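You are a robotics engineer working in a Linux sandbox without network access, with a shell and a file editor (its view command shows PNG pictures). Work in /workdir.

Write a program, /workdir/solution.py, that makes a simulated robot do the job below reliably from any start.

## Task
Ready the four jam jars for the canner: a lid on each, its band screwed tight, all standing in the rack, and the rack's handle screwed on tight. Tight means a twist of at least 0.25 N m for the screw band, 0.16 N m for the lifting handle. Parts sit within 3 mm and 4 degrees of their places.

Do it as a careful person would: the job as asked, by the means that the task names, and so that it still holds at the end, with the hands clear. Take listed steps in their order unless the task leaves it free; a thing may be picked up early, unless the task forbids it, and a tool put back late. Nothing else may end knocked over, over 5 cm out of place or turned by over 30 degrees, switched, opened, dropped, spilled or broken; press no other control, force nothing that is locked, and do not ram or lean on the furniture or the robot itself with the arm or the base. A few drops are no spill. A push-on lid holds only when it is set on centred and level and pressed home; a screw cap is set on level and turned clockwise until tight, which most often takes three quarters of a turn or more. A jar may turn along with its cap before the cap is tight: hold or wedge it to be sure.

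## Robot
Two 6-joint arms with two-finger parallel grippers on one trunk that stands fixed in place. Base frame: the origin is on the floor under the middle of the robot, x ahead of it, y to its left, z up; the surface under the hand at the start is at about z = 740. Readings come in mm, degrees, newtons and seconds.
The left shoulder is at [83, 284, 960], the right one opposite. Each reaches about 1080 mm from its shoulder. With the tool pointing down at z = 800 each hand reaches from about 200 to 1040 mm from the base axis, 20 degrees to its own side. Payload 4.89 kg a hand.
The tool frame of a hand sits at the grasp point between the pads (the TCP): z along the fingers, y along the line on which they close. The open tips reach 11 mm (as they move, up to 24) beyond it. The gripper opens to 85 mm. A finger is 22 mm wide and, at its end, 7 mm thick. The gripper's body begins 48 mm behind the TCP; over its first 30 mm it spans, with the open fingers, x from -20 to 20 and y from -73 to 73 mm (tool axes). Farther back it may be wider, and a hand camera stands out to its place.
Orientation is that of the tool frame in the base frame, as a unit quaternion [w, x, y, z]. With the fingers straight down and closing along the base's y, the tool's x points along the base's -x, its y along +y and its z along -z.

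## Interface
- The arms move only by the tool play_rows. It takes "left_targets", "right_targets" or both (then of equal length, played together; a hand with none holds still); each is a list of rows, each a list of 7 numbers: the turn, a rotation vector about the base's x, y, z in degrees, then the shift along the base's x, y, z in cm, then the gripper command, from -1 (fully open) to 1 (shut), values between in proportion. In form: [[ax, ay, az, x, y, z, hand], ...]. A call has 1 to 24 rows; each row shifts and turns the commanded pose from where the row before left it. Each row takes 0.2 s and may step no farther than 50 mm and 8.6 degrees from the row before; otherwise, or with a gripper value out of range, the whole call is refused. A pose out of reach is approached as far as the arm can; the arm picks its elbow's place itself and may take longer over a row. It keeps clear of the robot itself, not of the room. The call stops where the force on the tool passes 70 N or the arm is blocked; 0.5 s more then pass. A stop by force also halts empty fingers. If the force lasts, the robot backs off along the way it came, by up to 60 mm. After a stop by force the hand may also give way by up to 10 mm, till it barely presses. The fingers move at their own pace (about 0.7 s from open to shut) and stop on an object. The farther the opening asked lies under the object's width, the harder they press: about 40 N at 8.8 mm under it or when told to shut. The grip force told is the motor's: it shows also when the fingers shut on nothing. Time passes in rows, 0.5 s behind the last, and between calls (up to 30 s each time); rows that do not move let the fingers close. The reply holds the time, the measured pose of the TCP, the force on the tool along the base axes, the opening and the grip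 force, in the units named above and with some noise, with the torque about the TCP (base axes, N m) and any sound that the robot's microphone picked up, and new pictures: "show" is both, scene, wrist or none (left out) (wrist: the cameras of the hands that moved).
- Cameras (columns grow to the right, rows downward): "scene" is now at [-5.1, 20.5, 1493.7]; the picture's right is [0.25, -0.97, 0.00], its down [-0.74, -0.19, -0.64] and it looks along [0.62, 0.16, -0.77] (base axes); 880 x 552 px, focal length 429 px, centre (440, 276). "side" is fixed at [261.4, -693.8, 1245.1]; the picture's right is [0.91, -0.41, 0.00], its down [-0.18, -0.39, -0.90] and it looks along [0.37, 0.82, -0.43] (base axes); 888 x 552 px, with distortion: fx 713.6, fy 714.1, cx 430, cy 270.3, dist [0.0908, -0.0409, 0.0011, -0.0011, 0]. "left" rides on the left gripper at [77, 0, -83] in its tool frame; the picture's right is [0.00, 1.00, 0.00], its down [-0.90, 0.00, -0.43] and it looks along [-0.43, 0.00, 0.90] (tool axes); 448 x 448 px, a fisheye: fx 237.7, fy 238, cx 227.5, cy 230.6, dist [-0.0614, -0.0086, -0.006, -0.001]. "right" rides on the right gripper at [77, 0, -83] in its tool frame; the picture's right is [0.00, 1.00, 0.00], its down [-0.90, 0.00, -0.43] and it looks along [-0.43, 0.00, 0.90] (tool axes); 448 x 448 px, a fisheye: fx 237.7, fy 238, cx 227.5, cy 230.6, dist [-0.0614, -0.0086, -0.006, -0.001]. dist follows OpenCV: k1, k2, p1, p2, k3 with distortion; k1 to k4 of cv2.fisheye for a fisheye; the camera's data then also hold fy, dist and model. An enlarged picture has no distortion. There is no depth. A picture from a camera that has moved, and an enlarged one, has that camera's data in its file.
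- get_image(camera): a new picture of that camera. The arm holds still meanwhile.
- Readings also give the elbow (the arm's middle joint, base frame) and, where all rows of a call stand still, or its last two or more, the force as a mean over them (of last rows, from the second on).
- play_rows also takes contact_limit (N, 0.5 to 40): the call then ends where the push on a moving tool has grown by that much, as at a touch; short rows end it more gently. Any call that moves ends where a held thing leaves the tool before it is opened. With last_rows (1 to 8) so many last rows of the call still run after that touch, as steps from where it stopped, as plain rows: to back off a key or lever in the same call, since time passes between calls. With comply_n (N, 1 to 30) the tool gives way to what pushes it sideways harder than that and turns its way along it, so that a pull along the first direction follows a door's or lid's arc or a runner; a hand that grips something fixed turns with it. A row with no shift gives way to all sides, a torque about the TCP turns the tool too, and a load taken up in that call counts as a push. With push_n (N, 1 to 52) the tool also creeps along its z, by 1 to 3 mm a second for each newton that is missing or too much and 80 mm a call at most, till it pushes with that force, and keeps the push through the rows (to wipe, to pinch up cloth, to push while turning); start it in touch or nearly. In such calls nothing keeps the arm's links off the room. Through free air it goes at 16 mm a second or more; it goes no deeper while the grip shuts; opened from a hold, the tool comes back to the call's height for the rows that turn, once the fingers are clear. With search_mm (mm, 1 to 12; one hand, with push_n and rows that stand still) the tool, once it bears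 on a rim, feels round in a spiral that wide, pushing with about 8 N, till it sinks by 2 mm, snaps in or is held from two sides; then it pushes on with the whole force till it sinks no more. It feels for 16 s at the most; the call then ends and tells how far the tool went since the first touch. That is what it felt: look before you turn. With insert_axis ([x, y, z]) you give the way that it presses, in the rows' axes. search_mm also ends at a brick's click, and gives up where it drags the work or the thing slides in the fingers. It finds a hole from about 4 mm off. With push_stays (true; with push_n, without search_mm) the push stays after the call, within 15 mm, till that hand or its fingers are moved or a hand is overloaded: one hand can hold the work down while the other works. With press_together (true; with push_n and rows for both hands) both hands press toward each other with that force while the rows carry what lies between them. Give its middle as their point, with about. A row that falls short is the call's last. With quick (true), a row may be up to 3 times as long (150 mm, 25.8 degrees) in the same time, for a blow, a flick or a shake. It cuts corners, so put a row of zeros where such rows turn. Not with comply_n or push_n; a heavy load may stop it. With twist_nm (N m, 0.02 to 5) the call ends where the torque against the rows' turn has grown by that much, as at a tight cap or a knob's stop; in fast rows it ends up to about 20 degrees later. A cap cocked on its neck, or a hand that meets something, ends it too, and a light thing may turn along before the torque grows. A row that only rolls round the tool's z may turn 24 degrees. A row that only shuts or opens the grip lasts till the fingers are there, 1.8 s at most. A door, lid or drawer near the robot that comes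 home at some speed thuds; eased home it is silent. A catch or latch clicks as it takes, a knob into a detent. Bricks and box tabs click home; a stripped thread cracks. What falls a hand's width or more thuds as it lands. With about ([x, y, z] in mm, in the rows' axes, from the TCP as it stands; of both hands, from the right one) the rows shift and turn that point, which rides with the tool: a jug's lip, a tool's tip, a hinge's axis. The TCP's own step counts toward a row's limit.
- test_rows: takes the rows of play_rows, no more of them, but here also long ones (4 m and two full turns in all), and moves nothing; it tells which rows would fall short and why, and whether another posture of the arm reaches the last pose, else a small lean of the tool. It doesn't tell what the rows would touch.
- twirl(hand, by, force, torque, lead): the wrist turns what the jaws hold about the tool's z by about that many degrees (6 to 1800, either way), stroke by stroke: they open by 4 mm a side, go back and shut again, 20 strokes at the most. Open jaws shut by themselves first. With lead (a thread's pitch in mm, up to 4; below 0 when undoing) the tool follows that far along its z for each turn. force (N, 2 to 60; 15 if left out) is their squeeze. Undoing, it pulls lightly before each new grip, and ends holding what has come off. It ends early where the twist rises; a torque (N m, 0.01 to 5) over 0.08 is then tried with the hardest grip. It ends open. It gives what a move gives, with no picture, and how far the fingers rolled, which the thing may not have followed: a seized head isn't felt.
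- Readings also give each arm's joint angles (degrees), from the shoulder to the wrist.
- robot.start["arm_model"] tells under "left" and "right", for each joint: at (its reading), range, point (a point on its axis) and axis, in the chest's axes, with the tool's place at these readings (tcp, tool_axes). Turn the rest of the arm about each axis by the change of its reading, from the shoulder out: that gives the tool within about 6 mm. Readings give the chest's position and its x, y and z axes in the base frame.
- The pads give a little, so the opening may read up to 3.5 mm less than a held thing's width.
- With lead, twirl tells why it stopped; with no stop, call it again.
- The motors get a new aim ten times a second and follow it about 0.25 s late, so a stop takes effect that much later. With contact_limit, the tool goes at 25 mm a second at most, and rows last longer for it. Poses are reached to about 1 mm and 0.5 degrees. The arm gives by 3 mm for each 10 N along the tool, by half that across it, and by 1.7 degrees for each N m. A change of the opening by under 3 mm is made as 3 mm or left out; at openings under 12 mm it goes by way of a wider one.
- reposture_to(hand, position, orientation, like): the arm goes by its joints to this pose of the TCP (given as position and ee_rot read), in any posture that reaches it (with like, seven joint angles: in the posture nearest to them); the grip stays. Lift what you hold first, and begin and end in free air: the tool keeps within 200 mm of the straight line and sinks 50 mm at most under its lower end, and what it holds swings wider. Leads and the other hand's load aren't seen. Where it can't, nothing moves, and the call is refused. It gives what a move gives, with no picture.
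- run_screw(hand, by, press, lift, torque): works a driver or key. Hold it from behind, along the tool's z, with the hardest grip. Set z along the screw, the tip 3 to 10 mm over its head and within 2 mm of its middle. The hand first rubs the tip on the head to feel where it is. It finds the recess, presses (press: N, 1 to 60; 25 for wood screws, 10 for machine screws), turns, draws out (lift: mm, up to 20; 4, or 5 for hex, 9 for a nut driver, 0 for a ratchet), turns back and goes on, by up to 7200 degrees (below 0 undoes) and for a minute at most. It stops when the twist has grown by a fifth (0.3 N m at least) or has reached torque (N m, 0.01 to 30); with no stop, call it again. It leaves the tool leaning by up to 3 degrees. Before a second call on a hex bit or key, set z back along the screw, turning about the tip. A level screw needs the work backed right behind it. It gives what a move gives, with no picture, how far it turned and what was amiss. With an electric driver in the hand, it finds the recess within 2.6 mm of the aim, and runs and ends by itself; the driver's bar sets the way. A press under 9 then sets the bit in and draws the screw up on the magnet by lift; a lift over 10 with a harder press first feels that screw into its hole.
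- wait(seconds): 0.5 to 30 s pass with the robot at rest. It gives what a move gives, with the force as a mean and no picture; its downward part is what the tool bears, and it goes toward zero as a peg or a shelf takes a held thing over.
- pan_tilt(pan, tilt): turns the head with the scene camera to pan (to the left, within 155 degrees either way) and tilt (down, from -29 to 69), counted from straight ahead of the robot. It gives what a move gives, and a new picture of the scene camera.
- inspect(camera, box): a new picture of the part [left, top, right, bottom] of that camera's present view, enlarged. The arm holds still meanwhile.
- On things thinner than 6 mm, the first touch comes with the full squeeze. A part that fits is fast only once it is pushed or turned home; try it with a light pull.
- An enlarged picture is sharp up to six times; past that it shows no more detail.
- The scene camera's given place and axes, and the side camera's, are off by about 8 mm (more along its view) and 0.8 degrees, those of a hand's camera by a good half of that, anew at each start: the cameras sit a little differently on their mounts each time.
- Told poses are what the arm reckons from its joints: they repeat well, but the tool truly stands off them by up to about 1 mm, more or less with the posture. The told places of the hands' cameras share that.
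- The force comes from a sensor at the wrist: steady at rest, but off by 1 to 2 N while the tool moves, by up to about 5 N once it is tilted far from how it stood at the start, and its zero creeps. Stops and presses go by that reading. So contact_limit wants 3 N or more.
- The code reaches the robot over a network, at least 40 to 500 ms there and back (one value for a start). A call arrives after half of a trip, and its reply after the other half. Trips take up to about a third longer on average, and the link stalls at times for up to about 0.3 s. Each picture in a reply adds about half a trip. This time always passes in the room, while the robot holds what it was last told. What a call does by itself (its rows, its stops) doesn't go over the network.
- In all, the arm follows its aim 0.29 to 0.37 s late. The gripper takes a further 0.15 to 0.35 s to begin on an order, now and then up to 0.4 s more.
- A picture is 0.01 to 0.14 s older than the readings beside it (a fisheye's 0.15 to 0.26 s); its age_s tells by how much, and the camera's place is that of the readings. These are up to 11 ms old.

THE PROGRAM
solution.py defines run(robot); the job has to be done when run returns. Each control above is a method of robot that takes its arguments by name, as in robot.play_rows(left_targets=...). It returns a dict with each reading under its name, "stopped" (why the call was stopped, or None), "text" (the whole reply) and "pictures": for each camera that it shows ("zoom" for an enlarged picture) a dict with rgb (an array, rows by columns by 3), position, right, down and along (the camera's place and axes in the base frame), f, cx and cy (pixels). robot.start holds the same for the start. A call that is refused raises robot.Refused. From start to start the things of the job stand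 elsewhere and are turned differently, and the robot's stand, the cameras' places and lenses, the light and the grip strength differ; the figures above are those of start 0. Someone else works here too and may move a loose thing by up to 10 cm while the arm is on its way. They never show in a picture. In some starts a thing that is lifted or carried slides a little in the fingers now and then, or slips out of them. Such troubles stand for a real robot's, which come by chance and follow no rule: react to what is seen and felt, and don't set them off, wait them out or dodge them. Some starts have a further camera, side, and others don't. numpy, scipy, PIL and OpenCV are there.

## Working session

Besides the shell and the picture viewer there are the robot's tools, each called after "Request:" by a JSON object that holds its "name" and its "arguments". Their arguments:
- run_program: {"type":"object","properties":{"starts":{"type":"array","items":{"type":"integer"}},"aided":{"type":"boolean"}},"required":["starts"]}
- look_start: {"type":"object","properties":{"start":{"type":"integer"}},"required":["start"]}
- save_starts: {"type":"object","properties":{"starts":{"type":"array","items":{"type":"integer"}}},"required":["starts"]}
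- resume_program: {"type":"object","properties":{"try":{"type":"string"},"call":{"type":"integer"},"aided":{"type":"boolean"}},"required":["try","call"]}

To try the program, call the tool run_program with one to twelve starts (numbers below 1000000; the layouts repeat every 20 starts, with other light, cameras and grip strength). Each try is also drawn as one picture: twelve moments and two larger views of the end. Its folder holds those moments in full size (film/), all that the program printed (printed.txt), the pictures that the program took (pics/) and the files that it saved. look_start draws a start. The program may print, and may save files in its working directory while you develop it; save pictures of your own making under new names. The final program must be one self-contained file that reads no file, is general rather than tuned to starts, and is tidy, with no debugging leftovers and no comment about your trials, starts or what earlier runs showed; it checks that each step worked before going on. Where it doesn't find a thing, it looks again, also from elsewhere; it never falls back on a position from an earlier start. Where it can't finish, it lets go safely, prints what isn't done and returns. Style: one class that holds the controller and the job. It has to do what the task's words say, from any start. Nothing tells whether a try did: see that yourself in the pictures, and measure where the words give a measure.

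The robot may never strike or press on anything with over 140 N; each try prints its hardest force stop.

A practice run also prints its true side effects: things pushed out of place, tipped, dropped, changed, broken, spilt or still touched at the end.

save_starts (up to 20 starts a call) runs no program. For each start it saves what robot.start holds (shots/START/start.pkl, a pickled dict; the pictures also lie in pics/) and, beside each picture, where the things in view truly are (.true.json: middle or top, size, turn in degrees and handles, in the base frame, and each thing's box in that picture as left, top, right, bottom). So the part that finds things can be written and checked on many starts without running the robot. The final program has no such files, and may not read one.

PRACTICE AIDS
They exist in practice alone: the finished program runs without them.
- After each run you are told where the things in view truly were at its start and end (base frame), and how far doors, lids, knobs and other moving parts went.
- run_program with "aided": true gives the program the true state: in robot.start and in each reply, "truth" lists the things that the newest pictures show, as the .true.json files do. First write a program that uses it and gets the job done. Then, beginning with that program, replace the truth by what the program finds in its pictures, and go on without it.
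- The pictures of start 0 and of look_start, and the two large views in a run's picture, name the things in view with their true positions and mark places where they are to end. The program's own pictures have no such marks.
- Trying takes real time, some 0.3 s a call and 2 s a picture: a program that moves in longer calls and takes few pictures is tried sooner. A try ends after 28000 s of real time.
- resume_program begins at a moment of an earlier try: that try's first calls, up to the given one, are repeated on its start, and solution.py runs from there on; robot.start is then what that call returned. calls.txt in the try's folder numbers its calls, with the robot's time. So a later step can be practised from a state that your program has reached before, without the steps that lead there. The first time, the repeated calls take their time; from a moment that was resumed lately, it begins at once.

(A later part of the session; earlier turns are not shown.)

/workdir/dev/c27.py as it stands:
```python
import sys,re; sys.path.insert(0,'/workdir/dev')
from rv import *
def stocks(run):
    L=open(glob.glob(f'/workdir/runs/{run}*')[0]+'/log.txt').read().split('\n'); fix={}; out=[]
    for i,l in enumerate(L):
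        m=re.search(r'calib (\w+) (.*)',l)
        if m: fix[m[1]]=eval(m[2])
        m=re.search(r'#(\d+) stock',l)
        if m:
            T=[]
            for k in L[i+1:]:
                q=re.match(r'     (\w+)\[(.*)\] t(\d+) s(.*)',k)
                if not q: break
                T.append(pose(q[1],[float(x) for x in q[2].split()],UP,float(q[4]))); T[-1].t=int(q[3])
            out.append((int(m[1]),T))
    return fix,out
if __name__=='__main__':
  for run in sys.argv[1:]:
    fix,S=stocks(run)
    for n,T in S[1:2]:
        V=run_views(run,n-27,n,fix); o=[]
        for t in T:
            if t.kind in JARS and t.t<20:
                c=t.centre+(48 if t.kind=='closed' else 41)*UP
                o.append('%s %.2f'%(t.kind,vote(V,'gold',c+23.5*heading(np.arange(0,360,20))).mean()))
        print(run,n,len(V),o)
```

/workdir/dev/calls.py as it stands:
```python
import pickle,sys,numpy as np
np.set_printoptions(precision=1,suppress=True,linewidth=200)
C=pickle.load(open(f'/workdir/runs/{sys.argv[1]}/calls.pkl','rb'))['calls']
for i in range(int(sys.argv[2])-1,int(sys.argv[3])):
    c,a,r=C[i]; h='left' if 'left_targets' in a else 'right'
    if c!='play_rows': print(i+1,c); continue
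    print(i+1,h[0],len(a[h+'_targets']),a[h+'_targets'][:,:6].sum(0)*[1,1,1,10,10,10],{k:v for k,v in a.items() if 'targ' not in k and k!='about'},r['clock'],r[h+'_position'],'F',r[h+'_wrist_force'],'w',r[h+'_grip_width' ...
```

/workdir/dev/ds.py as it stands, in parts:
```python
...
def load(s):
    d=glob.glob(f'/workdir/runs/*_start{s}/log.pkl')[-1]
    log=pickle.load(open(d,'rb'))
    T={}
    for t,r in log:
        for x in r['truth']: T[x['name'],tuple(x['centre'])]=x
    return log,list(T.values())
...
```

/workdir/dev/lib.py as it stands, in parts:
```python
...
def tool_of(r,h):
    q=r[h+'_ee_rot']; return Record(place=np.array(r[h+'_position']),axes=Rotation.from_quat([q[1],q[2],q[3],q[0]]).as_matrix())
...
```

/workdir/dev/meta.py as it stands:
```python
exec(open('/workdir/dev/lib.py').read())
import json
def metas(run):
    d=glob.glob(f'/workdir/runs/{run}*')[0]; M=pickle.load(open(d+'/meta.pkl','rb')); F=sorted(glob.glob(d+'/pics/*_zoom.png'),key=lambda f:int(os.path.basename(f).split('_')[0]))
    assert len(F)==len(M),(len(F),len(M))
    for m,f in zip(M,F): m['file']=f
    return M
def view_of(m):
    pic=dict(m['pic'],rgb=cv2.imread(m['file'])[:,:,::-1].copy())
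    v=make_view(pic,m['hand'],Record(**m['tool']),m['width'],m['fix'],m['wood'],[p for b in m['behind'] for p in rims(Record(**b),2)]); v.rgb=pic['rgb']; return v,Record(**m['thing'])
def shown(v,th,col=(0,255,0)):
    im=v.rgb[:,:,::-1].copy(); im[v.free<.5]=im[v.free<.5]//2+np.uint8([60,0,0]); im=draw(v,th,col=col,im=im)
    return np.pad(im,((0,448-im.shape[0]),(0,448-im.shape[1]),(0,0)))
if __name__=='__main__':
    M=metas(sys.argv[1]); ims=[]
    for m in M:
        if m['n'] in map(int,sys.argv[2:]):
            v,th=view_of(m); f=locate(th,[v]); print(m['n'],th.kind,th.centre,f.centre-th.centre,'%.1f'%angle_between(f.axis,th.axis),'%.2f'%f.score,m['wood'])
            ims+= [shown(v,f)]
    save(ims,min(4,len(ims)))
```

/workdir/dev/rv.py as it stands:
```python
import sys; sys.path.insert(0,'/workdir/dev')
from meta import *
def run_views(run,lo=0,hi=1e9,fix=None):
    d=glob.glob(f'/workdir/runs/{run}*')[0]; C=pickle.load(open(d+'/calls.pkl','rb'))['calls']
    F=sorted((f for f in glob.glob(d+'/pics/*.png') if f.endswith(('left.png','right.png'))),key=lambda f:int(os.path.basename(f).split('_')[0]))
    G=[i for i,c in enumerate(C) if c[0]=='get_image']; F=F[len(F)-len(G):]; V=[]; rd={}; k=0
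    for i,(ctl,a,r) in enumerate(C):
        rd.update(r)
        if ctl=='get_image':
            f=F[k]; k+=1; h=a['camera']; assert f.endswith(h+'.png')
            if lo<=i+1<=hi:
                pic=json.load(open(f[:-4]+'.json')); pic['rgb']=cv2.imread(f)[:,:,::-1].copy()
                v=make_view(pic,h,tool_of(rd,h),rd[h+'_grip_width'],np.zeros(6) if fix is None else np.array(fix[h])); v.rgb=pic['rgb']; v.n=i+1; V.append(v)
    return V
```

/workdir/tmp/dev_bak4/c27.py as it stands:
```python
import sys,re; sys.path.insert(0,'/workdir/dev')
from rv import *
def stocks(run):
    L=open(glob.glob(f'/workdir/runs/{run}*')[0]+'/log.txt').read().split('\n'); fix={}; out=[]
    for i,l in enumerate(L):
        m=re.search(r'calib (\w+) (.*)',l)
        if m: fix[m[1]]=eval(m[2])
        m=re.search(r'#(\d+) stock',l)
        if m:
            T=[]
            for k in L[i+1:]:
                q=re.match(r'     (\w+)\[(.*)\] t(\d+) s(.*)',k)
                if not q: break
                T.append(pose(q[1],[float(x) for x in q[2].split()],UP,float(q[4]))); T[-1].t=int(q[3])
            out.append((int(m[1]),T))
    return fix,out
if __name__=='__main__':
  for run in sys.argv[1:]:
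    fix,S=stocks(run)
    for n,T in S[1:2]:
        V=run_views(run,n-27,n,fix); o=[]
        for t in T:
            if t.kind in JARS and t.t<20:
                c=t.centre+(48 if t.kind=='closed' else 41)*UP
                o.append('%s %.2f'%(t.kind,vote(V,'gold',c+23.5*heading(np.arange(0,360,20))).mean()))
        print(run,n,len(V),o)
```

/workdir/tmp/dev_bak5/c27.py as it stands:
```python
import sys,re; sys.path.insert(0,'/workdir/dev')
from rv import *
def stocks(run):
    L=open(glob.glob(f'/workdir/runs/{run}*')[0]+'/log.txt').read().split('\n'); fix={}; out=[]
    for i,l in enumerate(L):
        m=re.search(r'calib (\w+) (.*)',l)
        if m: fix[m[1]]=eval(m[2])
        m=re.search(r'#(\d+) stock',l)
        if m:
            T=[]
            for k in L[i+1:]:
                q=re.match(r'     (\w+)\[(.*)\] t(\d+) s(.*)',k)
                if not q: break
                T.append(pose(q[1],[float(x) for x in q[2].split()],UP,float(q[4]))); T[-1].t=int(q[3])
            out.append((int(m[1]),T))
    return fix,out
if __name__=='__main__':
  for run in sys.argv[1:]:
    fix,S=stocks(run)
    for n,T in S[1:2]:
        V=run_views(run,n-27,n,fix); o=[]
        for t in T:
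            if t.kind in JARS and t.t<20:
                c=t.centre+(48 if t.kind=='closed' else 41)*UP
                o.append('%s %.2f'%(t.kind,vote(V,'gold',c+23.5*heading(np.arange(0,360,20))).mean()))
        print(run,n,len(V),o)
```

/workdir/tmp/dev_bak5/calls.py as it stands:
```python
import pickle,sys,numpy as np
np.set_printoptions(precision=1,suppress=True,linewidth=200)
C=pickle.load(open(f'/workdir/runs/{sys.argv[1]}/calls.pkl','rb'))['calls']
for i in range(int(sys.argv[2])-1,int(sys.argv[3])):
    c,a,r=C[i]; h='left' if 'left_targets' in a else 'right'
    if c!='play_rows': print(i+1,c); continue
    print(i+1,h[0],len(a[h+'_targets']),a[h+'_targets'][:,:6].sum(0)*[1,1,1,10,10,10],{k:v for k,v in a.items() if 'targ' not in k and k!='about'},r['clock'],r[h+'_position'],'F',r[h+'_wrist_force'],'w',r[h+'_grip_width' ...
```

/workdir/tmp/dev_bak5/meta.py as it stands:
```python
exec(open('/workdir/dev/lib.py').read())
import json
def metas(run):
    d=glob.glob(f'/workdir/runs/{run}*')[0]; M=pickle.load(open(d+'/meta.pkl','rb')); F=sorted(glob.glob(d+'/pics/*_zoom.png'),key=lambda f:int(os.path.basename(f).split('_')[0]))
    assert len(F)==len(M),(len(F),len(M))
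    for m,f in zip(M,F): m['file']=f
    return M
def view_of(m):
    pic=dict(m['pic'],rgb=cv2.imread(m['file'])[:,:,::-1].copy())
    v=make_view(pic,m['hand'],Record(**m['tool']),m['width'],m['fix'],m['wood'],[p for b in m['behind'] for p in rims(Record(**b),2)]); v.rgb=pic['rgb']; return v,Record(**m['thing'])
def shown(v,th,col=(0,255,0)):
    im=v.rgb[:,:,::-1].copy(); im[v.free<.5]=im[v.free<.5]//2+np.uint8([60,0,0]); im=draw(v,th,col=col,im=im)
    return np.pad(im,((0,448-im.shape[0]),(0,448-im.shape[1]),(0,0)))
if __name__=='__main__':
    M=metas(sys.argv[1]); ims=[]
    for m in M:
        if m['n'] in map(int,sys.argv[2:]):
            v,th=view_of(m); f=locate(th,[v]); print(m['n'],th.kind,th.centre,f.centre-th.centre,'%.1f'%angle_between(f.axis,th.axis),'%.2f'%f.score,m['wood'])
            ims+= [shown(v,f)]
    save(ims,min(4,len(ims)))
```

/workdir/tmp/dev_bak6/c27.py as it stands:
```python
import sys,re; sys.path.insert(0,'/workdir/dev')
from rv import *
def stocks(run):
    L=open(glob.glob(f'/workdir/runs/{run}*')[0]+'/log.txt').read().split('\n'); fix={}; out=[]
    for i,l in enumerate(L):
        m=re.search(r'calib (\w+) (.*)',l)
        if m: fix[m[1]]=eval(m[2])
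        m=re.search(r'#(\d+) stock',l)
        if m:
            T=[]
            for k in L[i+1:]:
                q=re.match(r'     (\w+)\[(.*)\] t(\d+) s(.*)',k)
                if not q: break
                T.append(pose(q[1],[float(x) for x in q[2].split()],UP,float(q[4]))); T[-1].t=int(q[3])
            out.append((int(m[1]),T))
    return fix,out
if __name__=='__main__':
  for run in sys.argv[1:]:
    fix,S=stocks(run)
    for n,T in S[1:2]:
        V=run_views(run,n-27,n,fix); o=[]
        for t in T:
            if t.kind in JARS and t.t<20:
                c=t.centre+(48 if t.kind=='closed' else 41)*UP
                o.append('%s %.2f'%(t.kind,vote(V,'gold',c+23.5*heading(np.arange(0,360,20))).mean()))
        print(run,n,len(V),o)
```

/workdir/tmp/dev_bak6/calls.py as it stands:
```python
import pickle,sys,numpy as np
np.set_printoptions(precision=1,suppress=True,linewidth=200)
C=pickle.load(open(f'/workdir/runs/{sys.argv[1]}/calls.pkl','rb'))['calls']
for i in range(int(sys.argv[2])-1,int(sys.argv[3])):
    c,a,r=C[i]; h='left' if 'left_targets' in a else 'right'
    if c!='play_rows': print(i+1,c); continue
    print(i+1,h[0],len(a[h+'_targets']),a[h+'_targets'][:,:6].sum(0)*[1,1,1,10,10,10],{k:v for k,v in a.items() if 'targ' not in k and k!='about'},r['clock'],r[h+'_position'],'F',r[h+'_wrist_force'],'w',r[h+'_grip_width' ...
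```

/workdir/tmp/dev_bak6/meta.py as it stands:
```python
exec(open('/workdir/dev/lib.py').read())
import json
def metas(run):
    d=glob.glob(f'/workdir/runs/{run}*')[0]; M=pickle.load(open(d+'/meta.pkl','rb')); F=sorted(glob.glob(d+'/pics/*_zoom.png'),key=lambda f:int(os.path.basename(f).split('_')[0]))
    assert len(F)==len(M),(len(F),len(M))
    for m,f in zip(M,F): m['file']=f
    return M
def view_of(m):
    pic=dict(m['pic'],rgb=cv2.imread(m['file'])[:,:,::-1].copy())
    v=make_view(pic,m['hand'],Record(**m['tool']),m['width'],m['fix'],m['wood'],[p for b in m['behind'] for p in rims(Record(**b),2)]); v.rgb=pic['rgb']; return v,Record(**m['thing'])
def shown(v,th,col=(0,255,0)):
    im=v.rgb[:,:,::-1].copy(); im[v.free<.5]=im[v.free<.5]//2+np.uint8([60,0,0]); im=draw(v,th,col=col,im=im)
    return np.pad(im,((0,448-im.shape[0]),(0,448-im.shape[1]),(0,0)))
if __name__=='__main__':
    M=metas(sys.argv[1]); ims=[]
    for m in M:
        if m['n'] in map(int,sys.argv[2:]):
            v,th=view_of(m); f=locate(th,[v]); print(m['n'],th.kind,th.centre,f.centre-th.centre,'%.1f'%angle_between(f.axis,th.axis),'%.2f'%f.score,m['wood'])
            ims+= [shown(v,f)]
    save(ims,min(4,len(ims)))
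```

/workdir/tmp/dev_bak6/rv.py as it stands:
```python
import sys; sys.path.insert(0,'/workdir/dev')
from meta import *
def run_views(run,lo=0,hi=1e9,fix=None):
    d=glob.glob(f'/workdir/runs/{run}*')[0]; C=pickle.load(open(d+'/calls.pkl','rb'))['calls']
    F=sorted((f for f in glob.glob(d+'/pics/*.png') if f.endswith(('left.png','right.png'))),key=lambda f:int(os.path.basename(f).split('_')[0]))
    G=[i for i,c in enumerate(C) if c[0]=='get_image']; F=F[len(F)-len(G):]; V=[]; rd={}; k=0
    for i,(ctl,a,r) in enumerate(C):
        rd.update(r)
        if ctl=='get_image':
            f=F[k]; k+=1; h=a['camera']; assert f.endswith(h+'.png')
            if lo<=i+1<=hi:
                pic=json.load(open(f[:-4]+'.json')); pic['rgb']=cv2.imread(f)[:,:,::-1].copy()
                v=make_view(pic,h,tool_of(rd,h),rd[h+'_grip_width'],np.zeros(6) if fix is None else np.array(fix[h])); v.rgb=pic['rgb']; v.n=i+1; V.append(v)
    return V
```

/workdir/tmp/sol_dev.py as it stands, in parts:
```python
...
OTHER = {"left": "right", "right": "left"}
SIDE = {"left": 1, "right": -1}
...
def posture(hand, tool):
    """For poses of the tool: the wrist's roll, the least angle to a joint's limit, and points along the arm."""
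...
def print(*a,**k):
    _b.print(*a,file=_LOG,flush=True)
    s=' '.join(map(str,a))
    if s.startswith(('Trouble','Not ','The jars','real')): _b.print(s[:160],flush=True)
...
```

```bash
cd /workdir; sed -n '170,186p;297,308p' runs/029_start280/log.txt | cut -c1-170; python3 dev/calls.py 029_start280 936 941 | cut -c1-500; grep -n -B3 -A1 "fell short" runs/029_start290/log.txt | cut -c1-250; python3 dev/meta.py 029_start280 516 613
```

```text
Trouble: test drop of the closed
 920 #500 stock missing [] 
     closed[637.8  32.6 789.9] t3 s1.85
     closed[729.6 119.4 789.1] t2 s1.54
     jar[725.  549.3 788. ] t2 s1.55
     rack[684.5  76.1 740. ] t0 s1.33
     lid[ 531.9 -133.8  765. ] t6 s1.49
     band[ 706.2 -184.6  748.9] t12 s1.34
     handle[ 686.3 -304.7  809. ] t1 s1.05
     closed[657.  -57.7 777.7] t92 s1.38
 920 #500 TO_RACK 
 938 #504   look r closed[655.6 -59.5 778.7] t90 s1.56 d [-1.4 -1.7  0.9] n3  ERR[-1.4 -0.5  1.6]/t90
 950 #511   grip r w 55.2 tilt 30 off [ 0.3 -0.1  0.3] F [-1.4, 0.8, -0.1]
 950 #512   ref [ 0.1 -0.1  2.3] 2.0deg s1.20  TRUE[-0.  -1.   1.9]/t90
 959 #516 RAISED RuntimeError [('step', 1693), ('to_rack', 1628), ('bring', 1492), ('look', 1205)] ['rack[682.6  76.  740. ] t0 s0.07', 'rack[682.6  76.  740. ] t0 s0.07'
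Trouble: the rack is not where it was
 971 #521   lower r closed 1.6 F [-0.1, 0.1, -2.9] touch
Trouble: test drop of the closed
1718 #936 stock missing [] 
     closed[640.5 118.5 790.5] t2 s1.66
     closed[730.2 117.4 791.6] t0 s1.63
     closed[638.8  28.7 790.9] t1 s1.60
     handle[ 687.2 -304.3  809. ] t0 s1.07
     rack[684.6  73.5 740. ] t0 s1.34
     closed[349.  -97.2 768.6] t89 s1.19
1718 #936 TO_RACK 
1735 #939 RAISED RuntimeError [('step', 1693), ('to_rack', 1628), ('bring', 1486), ('_f', 1864), ('fetch', 1370), ('view_point', 1348), ('hover', 1140), ('travel', 1129)]
Trouble: the left hand fell short
1829 #994 stock missing [] 
936 get_image
937 r 16 [  -0.5    0.2 -107.1 -250.6   -0.5  -10.2] {} 1728.4 [390.2, -400.1, 1010.6] F [-0.4, -0.5, -0.6] w 85.2 0.0 
938 l 24 [  52.7  -19.3 -109.5 -103.5 -575.6 -191.9] {} 1734.1 [285.3, -176.1, 822.6] F [-1.7, -1.5, 0.0] w 85.2 0.0 
939 l 3 [ 7.6 -2.7 -0.   0.   0.  -3.1] {} 1735.0 [285.4, -176.2, 822.5] F [-1.6, -1.9, 0.0] w 85.2 0.1 
940 l 1 [0. 0. 0. 0. 0. 0.] {} 1736.0 [285.4, -176.2, 822.5] F [-1.7, -1.8, 0.0] w 85.2 0.0 
941 l 6 [  0.    0.    0.  -14.5 -40.5  41.8] {'contact_limit': 15} 1739.1 [271.1, -216.6, 864.9] F [-2.0, -1.3, 0.0] w 85.2 0.0 
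223-1053 #579   ref [1.  0.1 0.3] 0.6deg s0.90  TRUE[ 2.  -0.4  0.2]/t90
224-1068 #585   lower r jar -0.5 F [-2.1, 0.1, -3.9] touch
225-1073 #588 RAISED RuntimeError [('step', 1701), ('to_station', 1571), ('put_down', 1422), ('leave', 1412), ('hover', 1140), ('travel', 1129)] ['jar[729.5 204.1 769.6] t90 s1.09', 'jar[729.3 204.7 769.2] t91 s1.08', 'jar[729.3 204.6 769.2] t91 s1.0
226:Trouble: the right hand fell short
227-1116 #616 stock missing [] 
516 rack [684.52  76.08 740.  ] [-1.94 -0.04  0.  ] 0.5 0.07 [5.18 0.32 0.02]
613 rack [684.76  76.82 740.  ] [-2.02 -1.06  0.  ] 0.4 0.08 [5.21 0.31 0.02]
```

View /workdir/tmp/a.png

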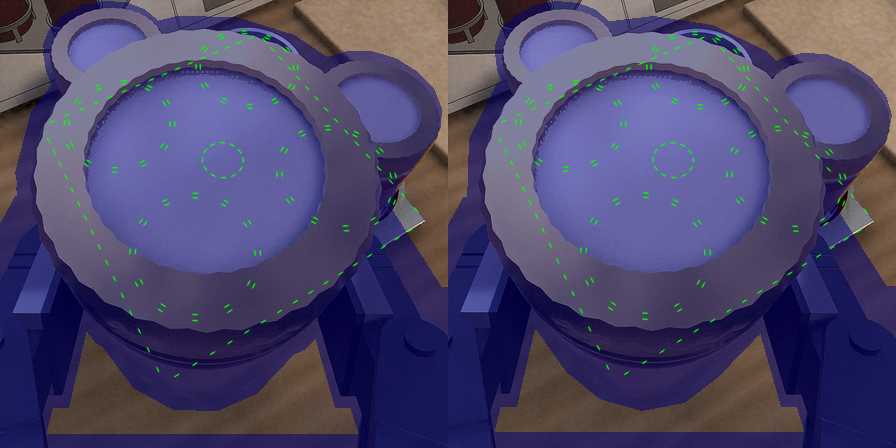

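```bash
cd /workdir; grep -E "^ *(938|939)[ :.]" runs/029_start280/calls.txt | cut -c1-700;  grep -E "^ *(587|588)[ :.]" runs/029_start290/calls.txt | cut -c1-700; python3 dev/calls.py 029_start290 583 589 | cut -c1-300; cat > dev/c43.py <<'E'
import sys; sys.path.insert(0,'/workdir/dev')
from c27 import *
for run,n,h in (('029_start280',939,'left'),('029_start290',588,'right')):
    D=pickle.load(open(f'/workdir/runs/{run}/calls.pkl','rb')); rd={}
    for c in D['calls'][:n]: rd.update(c[2])
    print({k:v for k,v in D['calls'][n-1][2].items() if k not in ('chest axes',)})
    t=tool_of(rd,h); a=posture(h,t); print(t.place,t.axes[:,2],t.axes[:,0],a.margin,a.roll,'wrist',t.place-242*t.axes[:,2]); print(a.points.round()); print(rd[OTHER[h]+'_position'],rd[OTHER[h]+'_elbow'])
    o=posture(OTHER[h],tool_of(rd,OTHER[h])); print(np.linalg.norm(a.points[:,None]-o.points,axis=-1).min(1).round())
E
python3 dev/c43.py
```

```text
938 1734.1 s play_rows
939 1735.0 s play_rows
587 1071.4 s play_rows
588 1073.1 s play_rows
583 r 1 [-0.1  0.2 -0.1 -0.3 -0.6  0.2] {} 1063.3 [306.5, -58.5, 830.0] F [-0.9, 0.1, -4.5] w 56.0 27.3 
584 r 1 [ 0.3 -0.2  0.1 -0.4 -0.5 -0.3] {} 1064.2 [305.4, -59.9, 829.5] F [-0.9, -0.1, -4.0] w 56.0 27.6 
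585 r 20 [ -0.2   0.2   0.1   0.7   0.9 -47.8] {'contact_limit': 7} 1068.2 [305.9, -59.9, 793.2] F [-2.1, 0.1, -3.9] w 56.0 27.9 stopped in row 17 (right hand): the force on the tool changed by as much as was asked; the commanded pose now lies on the row's line, as far along as 
586 r 1 [0. 0. 0. 0. 0. 0.] {} 1069.7 [305.8, -59.9, 793.3] F [-1.9, 0.2, -1.2] w 68.4 0.1 
587 r 5 [  0.    0.    0.  -13.9  51.8  31.2] {} 1071.4 [291.3, -7.7, 824.1] F [-1.1, -0.7, -2.1] w 68.4 0.1 
588 r 4 [  0.    0.    0.  -14.7  54.2  32.8] {} 1073.1 [283.2, 25.3, 843.6] F [-1.2, -1.0, -1.1] w 85.2 0.1 
589 r 1 [0. 0. 0. 0. 0. 0.] {} 1074.0 [283.2, 25.3, 843.6] F [-1.5, -0.7, -1.2] w 85.2 0.0 
{'stopped': None, 'clock': 1735.0, 'left_position': [285.4, -176.2, 822.5], 'left_ee_rot': [-0.224, 0.753, 0.531, 0.319], 'left_wrist_force': [-1.6, -1.9, 0.0], 'left_moment': [0.24, -0.28, -0.04], 'left_grip_width': 85.2, 'left_grasp_force': 0.1, 'left_joint angles': [67.7, 51.9, 0.0, 64.0, 78.3, 118.7, -32.0], 'left_elbow': [180.2, 108.1, 1223.3], 'left hand out of reach, approached as far as the arm can': 'row 1 (row 1: the arm would meet the other arm; short by 3.0 mm and 8.0 degrees)', 'right_position': [390.2, -400.2, 1010.6], 'right_ee_rot': [0.002, -0.003, 1.0, 0.001], 'right_wrist_force': [-0.6, -0.1, 0.8], 'right_moment': [-0.03, -0.04, 0.0], 'right_grip_width': 85.2, 'right_grasp_force': 0.1, 'right_joint angles': [-20.6, -24.9, 0.0, 128.7, 103.8, 89.8, -20.9], 'right_elbow': [-105.1, -350.2, 1344.9], "left joints allow a turn about the tool's z of": [140.0, -200.0], 'chest position': [0.1, 0.1, 959.9], 'head pan, tilt': [13.4, 50.1]}
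[ 285.4 -176.2  822.5] [ 0.24  0.68 -0.7 ] [0.23 0.66 0.72] 49.28003907755084 -32.0067747217403 wrist [ 226.76 -339.67  991.03]
[[ 314. -218. 1052.]
 [ 296. -171. 1076.]
 [ 278. -124. 1101.]
 [ 260.  -77. 1125.]
 [ 241.  -30. 1150.]
 [ 223.   17. 1174.]
 [ 205.   64. 1198.]
 [ 187.  111. 1223.]
 [  63.   60. 1223.]
 [  37.  122. 1170.]
 [  12.  184. 1118.]
 [ 314. -218. 1014.]
 [ 255. -242. 1052.]
 [ 197. -266. 1052.]
 [ 212. -303. 1021.]
 [ 224. -346.  998.]
 [ 235. -316.  967.]]
[390.2, -400.2, 1010.6] [-105.1, -350.2, 1344.9]
[250. 262. 286. 317. 329. 350. 377. 411. 320. 380. 447. 281. 239. 236. 253. 258. 296.]
{'stopped': None, 'clock': 1073.1, 'left_position': [389.7, 400.0, 1009.9], 'left_ee_rot': [0.002, -0.001, 1.0, 0.003], 'left_wrist_force': [-0.1, -1.0, -0.6], 'left_moment': [0.17, 0.0, 0.0], 'left_grip_width': 84.8, 'left_grasp_force': 0.0, 'left_joint angles': [-20.3, -25.0, 0.0, 128.8, 104.1, 90.2, -20.2], 'left_elbow': [-106.1, 351.1, 1345.1], 'right_position': [283.2, 25.3, 843.6], 'right_ee_rot': [0.303, 0.687, -0.528, 0.396], 'right_wrist_force': [-1.2, -1.0, -1.1], 'right_moment': [-0.12, -0.15, 0.14], 'right_grip_width': 85.2, 'right_grasp_force': 0.1, 'right_joint angles': [63.8, 41.3, 0.0, 85.6, 74.6, 124.7, -23.7], 'right_elbow': [177.0, -165.1, 1279.0], 'right hand out of reach, approached as far as the arm can': 'row 2 (row 2: the arm would meet the other arm; short by 26.0 mm and 0.0 degrees)', "right joints allow a turn about the tool's z of": [200.0, -150.0], 'chest position': [-0.0, 0.1, 959.9], 'head pan, tilt': [8.1, 53.4]}
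[283.2  25.3 843.6] [ 0.22 -0.84 -0.5 ] [ 0.13 -0.49  0.86] 43.27415919805941 -23.628665786044856 wrist [228.93 227.37 965.19]
[[ 316.  116. 1044.]
 [ 297.   76. 1078.]
 [ 278.   35. 1111.]
 [ 259.   -6. 1145.]
 [ 240.  -46. 1179.]
 [ 222.  -87. 1212.]
 [ 203. -128. 1246.]
 [ 184. -168. 1279.]
 [  64. -109. 1279.]
 [  39. -159. 1215.]
 [  14. -210. 1152.]
 [ 316.  116. 1006.]
 [ 259.  144. 1044.]
 [ 202.  173. 1044.]
 [ 215.  200. 1005.]
 [ 227.  236.  970.]
 [ 237.  198.  948.]]
[389.7, 400.0, 1009.9] [-106.1, 351.1, 1345.1]
[323. 336. 358. 368. 384. 407. 436. 464. 366. 413. 469. 349. 304. 260. 287. 313. 341.]
```

```bash
cd /workdir; cat > dev/c44.py <<'E'
import sys; sys.path.insert(0,'/workdir/dev')
from c27 import *
def segd(p,a,b):
    t=np.clip(((p-a)@(b-a))/((b-a)@(b-a)),0,1); return np.linalg.norm(p-a-t[...,None]*(b-a),axis=-1)
ok=[]
for f in sorted(glob.glob('/workdir/runs/0[12]*/calls.pkl')):
    rd={}
    for n,c in enumerate(pickle.load(open(f,'rb'))['calls']):
        rd.update(c[2])
        if c[0]!='play_rows' or 'left_position' not in rd or 'right_position' not in rd: continue
        h='left' if 'left_targets' in c[1] else 'right'; msg=[v for k,v in c[2].items() if 'out of reach' in k]
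        t=tool_of(rd,h)
        if not msg and (t.place-242*t.axes[:,2])[1]*SIDE[h]>0: continue
        a=posture(h,t); o=posture(OTHER[h],tool_of(rd,OTHER[h])); A=o.points[8]; B=A+(o.points[9]-A)*5
        d=segd(a.points,A,B); d2=segd(a.points,o.points[0],o.points[7])
        row=(f[14:26],n+1,h[0],'upper',d[[0,13,15,16]].round(),'fore',d2.min().round(),'margin %.0f'%a.margin,(t.place-242*t.axes[:,2]).round())
        if msg: print(*row,msg[0][:90])
        else: ok.append((d[13:].min(),row))
for x in sorted(ok,key=lambda x:x[0])[:14]: print('OK',*x[1])
E
python3 dev/c44.py | cut -c1-230 | awk '!s[$1 $5 $6 $7 $8]++' | head -50
```

```text
029_start280 938 l upper [239. 121. 134. 130.] fore 290.0 margin 49 [ 227. -340.  991.] row 24 (row 24: the arm would meet the other arm; short by 3.0 mm and 8.0 degrees)
029_start280 996 l upper [239. 121. 135. 131.] fore 291.0 margin 49 [ 228. -341.  989.] row 24 (row 24: the arm would meet the other arm; short by 3.0 mm and 8.0 degrees)
029_start280 1054 l upper [237. 120. 136. 132.] fore 288.0 margin 48 [ 227. -347.  984.] row 24 (row 24: the arm would meet the other arm; short by 3.0 mm and 7.0 degrees)
029_start280 1112 l upper [240. 122. 135. 131.] fore 289.0 margin 49 [ 227. -339.  992.] row 23 (row 23: the arm would meet the other arm; short by 1.0 mm and 3.0 degrees)
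029_start280 1170 l upper [238. 121. 134. 131.] fore 290.0 margin 49 [ 227. -342.  990.] row 24 (row 24: the arm would meet the other arm; short by 3.0 mm and 8.0 degrees)
029_start280 1171 l upper [238. 120. 134. 131.] fore 290.0 margin 49 [ 227. -342.  990.] row 1 (row 1: the arm would meet the other arm; short by 3.0 mm and 8.0 degrees)
029_start280 1228 l upper [238. 121. 137. 133.] fore 289.0 margin 48 [ 229. -346.  983.] row 24 (row 24: the arm would meet the other arm; short by 3.0 mm and 7.0 degrees)
029_start280 1286 l upper [239. 121. 134. 131.] fore 290.0 margin 49 [ 227. -339.  991.] row 24 (row 24: the arm would meet the other arm; short by 3.0 mm and 8.0 degrees)
029_start280 1287 l upper [240. 121. 134. 131.] fore 290.0 margin 49 [ 227. -339.  991.] row 1 (row 1: the arm would meet the other arm; short by 3.0 mm and 8.0 degrees)
029_start280 1344 l upper [240. 122. 135. 132.] fore 291.0 margin 49 [ 228. -340.  990.] row 24 (row 24: the arm would meet the other arm; short by 3.0 mm and 8.0 degrees)
029_start280 1518 l upper [238. 121. 135. 132.] fore 290.0 margin 49 [ 228. -343.  987.] row 24 (row 24: the arm would meet the other arm; short by 3.0 mm and 8.0 degrees)
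029_start280 1576 l upper [238. 121. 136. 132.] fore 289.0 margin 49 [ 228. -343.  987.] row 24 (row 24: the arm would meet the other arm; short by 3.0 mm and 8.0 degrees)
029_start280 1577 l upper [239. 121. 136. 132.] fore 289.0 margin 49 [ 228. -344.  987.] row 1 (row 1: the arm would meet the other arm; short by 3.0 mm and 8.0 degrees)
029_start280 1634 l upper [238. 121. 136. 133.] fore 288.0 margin 49 [ 228. -345.  986.] row 23 (row 23: the arm would meet the other arm; short by 3.0 mm and 8.0 degrees)
029_start280 1750 l upper [240. 122. 136. 132.] fore 291.0 margin 49 [ 228. -341.  989.] row 24 (row 24: the arm would meet the other arm; short by 3.0 mm and 8.0 degrees)
029_start280 1751 l upper [239. 122. 136. 132.] fore 291.0 margin 49 [ 228. -341.  989.] row 1 (row 1: the arm would meet the other arm; short by 3.0 mm and 8.0 degrees)
029_start280 1866 l upper [240. 121. 133. 130.] fore 290.0 margin 49 [ 227. -337.  992.] row 23 (row 23: the arm would meet the other arm; short by 1.0 mm and 3.0 degrees)
029_start285 981 r upper [264. 139. 143. 179.] fore 346.0 margin 18 [256. 294. 952.] row 4 (row 4: the arm would meet the other arm; short by 5.0 mm and 0.0 degrees)
029_start290 588 r upper [287. 167. 134. 162.] fore 364.0 margin 43 [229. 227. 965.] row 2 (row 2: the arm would meet the other arm; short by 26.0 mm and 0.0 degrees)
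029_start290 590 r upper [286. 166. 133. 161.] fore 363.0 margin 43 [228. 228. 966.] row 1 (row 1: the arm would meet the other arm; short by 8.0 mm and 0.0 degrees)
OK 029_start280 1056 l upper [237. 120. 136. 132.] fore 288.0 margin 48 [ 228. -347.  984.]
OK 029_start280 940 l upper [239. 121. 134. 130.] fore 290.0 margin 49 [ 227. -340.  991.]
OK 029_start280 1172 l upper [238. 121. 134. 131.] fore 290.0 margin 49 [ 227. -342.  990.]
OK 029_start280 1230 l upper [238. 121. 137. 133.] fore 289.0 margin 48 [ 229. -347.  983.]
OK 029_start280 1520 l upper [238. 121. 135. 132.] fore 290.0 margin 49 [ 228. -343.  987.]
OK 029_start280 1578 l upper [239. 121. 136. 132.] fore 289.0 margin 49 [ 228. -344.  987.]
OK 029_start280 1288 l upper [240. 121. 134. 131.] fore 290.0 margin 49 [ 227. -339.  991.]
OK 029_start280 1868 l upper [240. 122. 133. 130.] fore 290.0 margin 49 [ 227. -337.  992.]
OK 029_start280 1635 l upper [238. 121. 136. 133.] fore 288.0 margin 49 [ 228. -345.  986.]
OK 029_start280 1404 l upper [240. 122. 134. 131.] fore 289.0 margin 49 [ 227. -338.  993.]
```

```bash
cd /workdir; grep -n -E "DROPPED closed" runs/029_start285/log.txt | head; awk 'NR>=170' runs/029_start285/log.txt | grep -v -E "^     (lid|band|handle|rack|jar)|turn|ref |load " | cut -c1-190 | head -170
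```

```text
118: 612 #283 DROPPED closed at [399.  -36.4 880.9]
247:1344 #629 DROPPED closed at [398.3 -41.3 881.1]
265:1443 #672 DROPPED closed at [515.2 116.5 989.6]
301:1798 #818 DROPPED closed at [ 396.3 -289.   926.4]
325:2016 #909 DROPPED closed at [451.4 -37.4 939.7]
 953 #443   look l band[399.7 -39.  820.8] t0 s1.45 d [-0.1 -0.5  0.8] n1  ERR[-0.3  0.   0.8]/t0
 958 #445 TO_RACK 
 968 #448   look r closed[400.1 -38.9 781. ] t0 s1.68 d [0.4 0.  0. ] n1  ERR[ 0.1  0.1 -0. ]/t0
 976 #451   grip r w 56.1 tilt 0 off [-0.2 -0.   0.3] F [-0.4, 0.2, -0.3]
 981 #455   look r rack[561.4 129.  740. ] t0 s1.50 d [ 0.7 -0.5  0. ] n1  ERR[ 0.4 -0.   0. ]/t0
 992 #460   lower r closed 0.1 F [-0.9, -0.6, -2.8] touch
 997 #464   look r closed[512.   87.3 789. ] t0 s1.63 d [-0.5 -0.8 -0. ] n1  ERR[ 0.  -0.7 -0. ]/t0
 997 #464 TO_STATION 
1011 #469   look l jar[785.9 221.6 768. ] t80 s0.72 d [-0.7 -1.9  0.3] n4  ERR[-0.8  0.7  2.4]/t90
1024 #475   grip l w 55.2 tilt 47 off [ 0.1  0.3 -0.3] F [2.6, 1.6, 3.2]
1042 #482   lower l jar 0.4 F [0.2, -0.5, -5.2] touch
1047 #486   look l jar[399.4 -41.3 772.8] t180 s0.75 d [ 0. -1. -0.] n2  ERR[ 1.  2. -0.]/t0
1047 #486 PUT_ON lid
1062 #491   look r lid[721.9 -84.8 766. ] t0 s1.35 d [-0.7  0.4  0.3] n3  ERR[-0.1  0.2 -0. ]/t0
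1073 #496   grip r w 48.3 tilt 0 off [ 0.7 -0.1  0.8] F [0.4, -0.1, -0.9]
1080 #500 DROPPED lid at [480.8 -55.5 880.2]
1080 #500 RAISED RuntimeError [('step', 1699), ('put_on', 1579), ('bring', 1491), ('hover', 1140), ('travel', 1127), ('_fo', 1883), ('_drop', 1878)] ['lid[721.8 -84.6 766. ] t0 s1.37', 'lid[
Trouble: test drop of the lid
1134 #528 stock missing [] 
     closed[602.8  82.2 790.1] t4 s1.43
     closed[514.1  86.3 789.1] t3 s1.31
1134 #528 PUT_ON lid
1157 #533   look l lid[530.6 -56.3 745. ] t0 s1.41 d [ 0.3 -0.4 -0.3] n3  ERR[ 0.6 -0.3 -0. ]/t0
1169 #540   grip l w 48.0 tilt 0 off [-0.2  0.  -0.2] F [-0.3, 0.4, 0.3]
1174 #544   look l jar[398.9 -41.5 781. ] t0 s1.50 d [-0.  -0.9  2. ] n1  ERR[-0.1 -0.5 -0. ]/t0
1182 #549   lower l lid 0.2 F [0.6, 0.6, 0.6] touch
1187 #553   look l lid[398.6 -41.5 823.4] t0 s1.44 d [-0.3  0.   1.4] n1  ERR[-0.4  0.5  1.4]/t0
1187 #553 PUT_ON band
1200 #558   look r band[ 842.6 -130.5  757.5] t0 s1.56 d [ 0.2 -0.1  3. ] n3  ERR[ 0.6 -0.5 -0.5]/t0
1213 #565   grip r w 56.4 tilt 0 off [0.8 0.1 0.6] F [0.0, 0.6, -0.9]
1220 #569   look r lidded[398.2 -41.4 781. ] t0 s1.33 d [-0.7  0.1  0. ] n1  ERR[-0.8 -0.4 -0. ]/t0
1227 #573   lower r band -0.7 F [-0.6, 0.8, 1.5] NO TOUCH
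1232 #577   look r band[398.3 -41.5 826. ] t0 s1.71 d [ 0.1 -0.   0. ] n1  ERR[ 0.3 -0.5  0. ]/t0
1232 #577 TIGHTEN 
1236 #579   look r banded[398.3 -41.3 781. ] t0 s1.23 d [0.1 0.2 0. ] n1  ERR[ 0.3 -0.3 -0. ]/t0
1248 #585   grip r w 55.5 tilt 81 off [ 0.2 -0.   0.3] F [0.1, -1.9, 3.4]
1253 #587   look l band[398.3 -40.7 825.9] t0 s1.68 d [-0.   0.6 -0.1] n1  ERR[ 0.3  0.3 -0.1]/t0
1265 #594   grip l w 56.4 tilt 0 off [-0.1  0.4 -0.4] F [0.9, 3.0, 1.2]
1312 #615   look l band[398.2 -41.1 821.2] t0 s1.49 d [-0.1 -0.5  1.2] n1  ERR[ 0.2 -0.1  1.2]/t0
1316 #617 TO_RACK 
1326 #620   look r closed[398.4 -41.  781. ] t0 s1.68 d [0.2 0.1 0. ] n1  ERR[ 0.4 -0.  -0. ]/t0
1337 #625   grip r w 56.7 tilt 0 off [-0.5 -0.1 -0.7] F [-0.9, 0.8, -1.2]
1344 #629 DROPPED closed at [398.3 -41.3 881.1]
1344 #629 RAISED RuntimeError [('step', 1693), ('to_rack', 1628), ('bring', 1486), ('_f', 1867), ('_drop', 1878)] ['closed[398.4 -41.  781. ] t0 s1.68']
Trouble: test drop of the closed
1397 #657 stock missing [] 
     closed[603.1  82.6 790. ] t4 s1.42
     closed[514.6  85.9 789.4] t4 s1.35
     closed[397.2 -40.8 780.6] t1 s1.97
1397 #657 TO_RACK 
1422 #661   look r closed[396.9 -41.4 781. ] t0 s1.65 d [-0.4 -0.6  0.4] n3  ERR[-0.1  0.6 -0. ]/t0
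1435 #668   grip r w 56.4 tilt 0 off [-0.2 -1.   0.1] F [0.4, -1.1, -0.9]
1441 #671    SOUND heard: thud
1443 #672    SOUND heard: crash, thud, thud
1443 #672 DROPPED closed at [515.2 116.5 989.6]
1443 #672 RAISED RuntimeError [('step', 1693), ('to_rack', 1628), ('bring', 1491), ('hover', 1140), ('travel', 1127), ('_fo', 1883), ('_drop', 1878)] ['closed[396.9 -41.2 781. ] t0 s1.70', '
Trouble: test drop of the closed
1559 #724 stock missing [] 
     closed[604.3  76.1 790.1] t4 s1.50
     closed[510.2  84.6 790.6] t3 s1.48
     closed[493.5 555.2 761.2] t75 s0.85
1559 #724 TO_RACK 
1589 #729   look l closed[492.4 552.3 763.9] t82 s0.62 d [-1.1 -2.9  2.7] n3  ERR[ 1.4  0.3 -4.1]/t90
1599 #734   grip l w 55.2 tilt 57 off [-0.9 -0.2 -0.5] F [4.6, 3.8, 0.2]
1606 #738   look l rack[561.2 128.5 740. ] t0 s1.47 d [-0.1  0.2  0. ] n1  ERR[ 0.2 -0.5  0. ]/t0
1613 #742   lower l closed 23.6 F [-0.5, -1.5, -3.0] touch
1613 #742 RAISED RuntimeError [('step', 1693), ('to_rack', 1632)] ['rack[561.2 128.5 740. ] t0 s1.47']
Trouble: the jar does not go into its ring
1631 #748   lower l closed 4.1 F [0.3, -0.9, -3.1] touch
1636 #752   look l closed[ 399.8 -301.4  761.2] t0 s0.75 d [ -0.2  -3.4 -19.8] n2  ERR[  3.8 -12.4 -19.8]/t180
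1755 #804 stock missing [] 
     closed[603.8  76.6 789.8] t3 s1.50
     closed[510.5  84.9 789.9] t2 s1.49
     closed[ 394.6 -294.4  770.2] t7 s1.22
1755 #804 TO_RACK 
1779 #808   look r closed[ 395.4 -289.5  770.9] t0 s0.70 d [ 8.  17.5  4.6] n4  ERR[ 6.6 12.  -6.2]/t180
1791 #814   grip r w 56.1 tilt 3 off [-0.2 -0.6 -0.1] F [-0.2, -0.1, -0.3]
1798 #818 DROPPED closed at [ 396.3 -289.   926.4]
1798 #818 RAISED RuntimeError [('step', 1693), ('to_rack', 1628), ('bring', 1491), ('hover', 1140), ('travel', 1127), ('_fo', 1883), ('_drop', 1878)] ['closed[ 396.1 -285.   760.4] t0 s0.81'
Trouble: test drop of the closed
1915 #870 stock missing [] 
     closed[603.8  76.5 789.9] t3 s1.52
     closed[511.   84.6 790.3] t2 s1.49
     closed[ 394.3 -290.3  785. ] t175 s1.43
1915 #870 TO_RACK 
1915 #870 SET_ASIDE 
1942 #874   look r closed[ 395.5 -289.1  781.8] t180 s0.75 d [ 1.2  1.3 -3.2] n3  ERR[ 0.5 -0.1  0.8]/t180
1956 #881   grip r w 55.5 tilt 70 off [-0.7  0.4  0.6] F [-1.5, 0.0, 4.0]
1970 #887   lower r closed -0.4 F [-1.0, 0.0, -2.4] touch
1978 #893   look r closed[ 398.2 -246.2  768.3] t94 s0.81 d [-1.8 -0.2 -0.3] n3  ERR[0.2 0.8 0.3]/t90
1978 #893 TO_RACK 
1992 #898   look r closed[ 398.3 -240.7  767.4] t87 s0.84 d [ 0.1  5.5 -0.9] n3  ERR[ 0.3  6.3 -0.6]/t90
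2006 #905   grip r w 55.2 tilt 27 off [-0.3  0.5 -0.3] F [0.2, -0.7, -0.4]
2014 #908    SOUND heard: thud
2016 #909 DROPPED closed at [451.4 -37.4 939.7]
2016 #909 RAISED RuntimeError [('step', 1693), ('to_rack', 1628), ('bring', 1491), ('hover', 1140), ('travel', 1127), ('_fo', 1883), ('_drop', 1878)] ['closed[ 398.1 -242.   768.1] t87 s0.90
Trouble: test drop of the closed
2136 #961 stock missing [] 
     closed[603.6  76.5 789.7] t3 s1.53
     closed[510.9  85.1 790.1] t2 s1.49
     closed[505.5 -59.5 766.4] t88 s0.82
2136 #961 TO_RACK 
2166 #965   look r closed[501.6 -55.6 763.9] t87 s0.79 d [-3.8  4.  -2.5] n4  ERR[-6.4  9.5 -4.2]/t90
2177 #970   grip r w 55.5 tilt 27 off [-0.6 -0.  -0.2] F [-0.4, -0.1, 2.6]
2188 #975 RAISED RuntimeError [('step', 1693), ('to_rack', 1628), ('bring', 1492), ('look', 1205)] ['rack[553.7 139.6 740. ] t0 s0.01', 'rack[553.7 139.6 740. ] t0 s0.01']
Trouble: the rack is not where it was
Trouble: the right hand has no free way
2332 #1034 stock missing ['jar'] 
     closed[603.8  77.3 789.7] t2 s1.51
     closed[510.7  84.6 790.5] t3 s1.50
     closed[432.3 231.5 767.5] t83 s0.87
2332 #1034 TO_RACK 
2363 #1039   look l closed[431.2 233.2 768.7] t83 s0.65 d [ 5.3  0.5 -6.2] n3  ERR[11.6 -2.  -6.7]/t90
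2375 #1044   grip l w 55.2 tilt 13 off [ 0.5 -0.2 -0.1] F [0.5, -1.0, 0.4]
2382 #1048 RAISED RuntimeError [('step', 1693), ('to_rack', 1628), ('bring', 1492), ('look', 1205)] ['rack[562.2 130.7 740. ] t0 s0.07', 'rack[562.2 130.7 740. ] t0 s0.07']
Trouble: the rack is not where it was
2400 #1054   lower l closed -3.6 F [-0.3, -1.4, -2.3] touch
2409 #1060   look l closed[ 403.1 -247.2  763.3] t87 s0.71 d [ 3.3 -1.2 -5.5] n4  ERR[11.3 -1.2 -4.9]/t90
2530 #1112 stock missing [] 
     closed[603.2  77.8 789.3] t1 s1.49
     closed[510.7  84.6 790.1] t2 s1.48
     closed[ 399.2 -248.   763. ] t90 s0.86
2530 #1112 TO_RACK 
2564 #1117   look l closed[ 404.7 -246.9  763.8] t87 s0.88 d [5.5 1.2 0.9] n4  ERR[12.7 -0.9 -4.1]/t90
2578 #1124   grip l w 55.2 tilt 27 off [-0.  0.  0.] F [-0.2, -2.1, 1.8]
2589 #1129 RAISED RuntimeError [('step', 1693), ('to_rack', 1628), ('bring', 1492), ('look', 1205)] ['rack[549.9 133.4 740. ] t0 s0.15', 'rack[549.9 133.4 740. ] t0 s0.15']
Trouble: the rack is not where it was
2603 #1134   lower l closed -12.2 F [2.7, 0.6, -4.5] NO TOUCH
2609 #1138   look l closed[784.9  75.8 768.7] t0 s0.79 d [  0.9   1.8 -12.3] n2  ERR[ -1.1  -2.2 -12.3]/t0
2731 #1190 stock missing [] 
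     closed[603.9  76.7 789.7] t3 s1.50
     closed[510.6  84.9 790.1] t2 s1.46
     closed[787.2  81.4 765.1] t6 s1.25
2731 #1190 TO_RACK 
2766 #1195   look l closed[785.1  76.7 765.3] t0 s0.86 d [-2.2 -4.7  0.3] n3  ERR[ -0.9  -1.3 -15.7]/t0
2779 #1202   grip l w 56.1 tilt 0 off [ 0.4 -0.1  0.2] F [1.1, -0.9, 2.0]
2786 #1206   look l rack[562.  128.6 740. ] t0 s1.30 d [0.4 0.2 0. ] n1  ERR[ 1.  -0.4  0. ]/t0
2796 #1210   lower l closed -6.0 F [-1.4, -1.1, -1.2] NO TOUCH
2801 #1214   look l closed[520.7 171.8 756.2] t0 s0.99 d [ -0.3  -5.6 -32.8] n2  ERR[  0.7  -7.2 -32.8]/t0
2801 #1214 TO_RACK 
2805 #1216   look l closed[521.3 172.8 759.3] t0 s0.95 d [0.6 1.  3.1] n1  ERR[  1.3  -6.2 -29.7]/t0
2817 #1222   grip l w 56.1 tilt 0 off [-0.  -0.3 -0.8] F [-1.8, -1.0, 2.1]
2822 #1226   look l rack[562.  128.5 740. ] t0 s1.32 d [ 0.  -0.1  0. ] n1  ERR[ 1.  -0.5  0. ]/t0
2832 #1231   lower l closed -6.7 F [0.8, -0.7, -1.0] NO TOUCH
2837 #1235   look l closed[520.7 172.5 755.7] t0 s1.00 d [ -0.4  -4.7 -33.3] n2  ERR[  0.7  -6.5 -33.3]/t0
2837 #1235 TO_RACK 
2842 #1237   look l closed[521.3 173.1 758.9] t0 s0.96 d [0.6 0.5 3.2] n1  ERR[  1.3  -5.9 -30.1]/t0
2854 #1244   grip l w 55.5 tilt 0 off [-0.2 -0.3  0.7] F [-1.5, -1.1, 1.5]
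2860 #1248   look l rack[562.2 128.8 740. ] t0 s1.32 d [0.2 0.3 0. ] n1  ERR[ 1.2 -0.2  0. ]/t0
2869 #1252   lower l closed -6.1 F [1.3, -0.9, -1.4] NO TOUCH
2874 #1256   look l closed[520.3 172.6 756.1] t0 s1.01 d [ -1.   -5.  -32.9] n2  ERR[  0.3  -6.4 -32.9]/t0
2874 #1256 TO_RACK 
2878 #1258   look l closed[521.  172.9 758.9] t0 s0.96 d [0.6 0.2 2.8] n1  ERR[  1.   -6.1 -30.1]/t0
2890 #1264   grip l w 55.5 tilt 0 off [ 0.2  0.  -0. ] F [1.6, -0.7, 1.3]
2895 #1268   look l rack[562.3 128.6 740. ] t0 s1.33 d [ 0.2 -0.1  0. ] n1  ERR[ 1.3 -0.4  0. ]/t0
2906 #1273   lower l closed -6.5 F [1.7, -0.6, -1.8] NO TOUCH
2911 #1277   look l closed[519.8 172.1 755.7] t0 s1.01 d [ -1.7  -5.4 -33.3] n2  ERR[ -0.2  -6.9 -33.3]/t0
2911 #1277 TO_RACK 
2915 #1279   look l closed[520.4 173.7 759.4] t0 s0.96 d [0.5 1.6 3.8] n1  ERR[  0.4  -5.3 -29.6]/t0
2928 #1286   grip l w 55.5 tilt 0 off [ 0.   0.4 -0.1] F [1.5, -1.4, 0.7]
2933 #1290   look l rack[562.2 128.5 740. ] t0 s1.32 d [-0.1 -0.2  0. ] n1  ERR[ 1.2 -0.5  0. ]/t0
2944 #1295   lower l closed -2.6 F [1.6, -0.8, -0.8] touch
2949 #1299 RAISED RuntimeError [('step', 1693), ('to_rack', 1633), ('leave', 1413), ('look', 1205)] ['closed[519.9 187.3 781. ] t0 s0.53', 'closed[520.9 187.8 763. ] t0 s0.55']
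Trouble: the closed jar is not where it was
3074 #1351 stock missing ['jar'] 
     closed[604.5  76.5 789.7] t3 s1.50
     closed[508.9  83.7 790.4] t5 s1.40
     closed[520.3 166.9 793.3] t48 s0.84
3074 #1351 TO_RACK 
3112 #1356   look l closed[519.  166.4 793. ] t53 s0.81 d [-1.2 -0.7  0.5] n3  ERR[ 0.   3.1 -2.2]/t58
```

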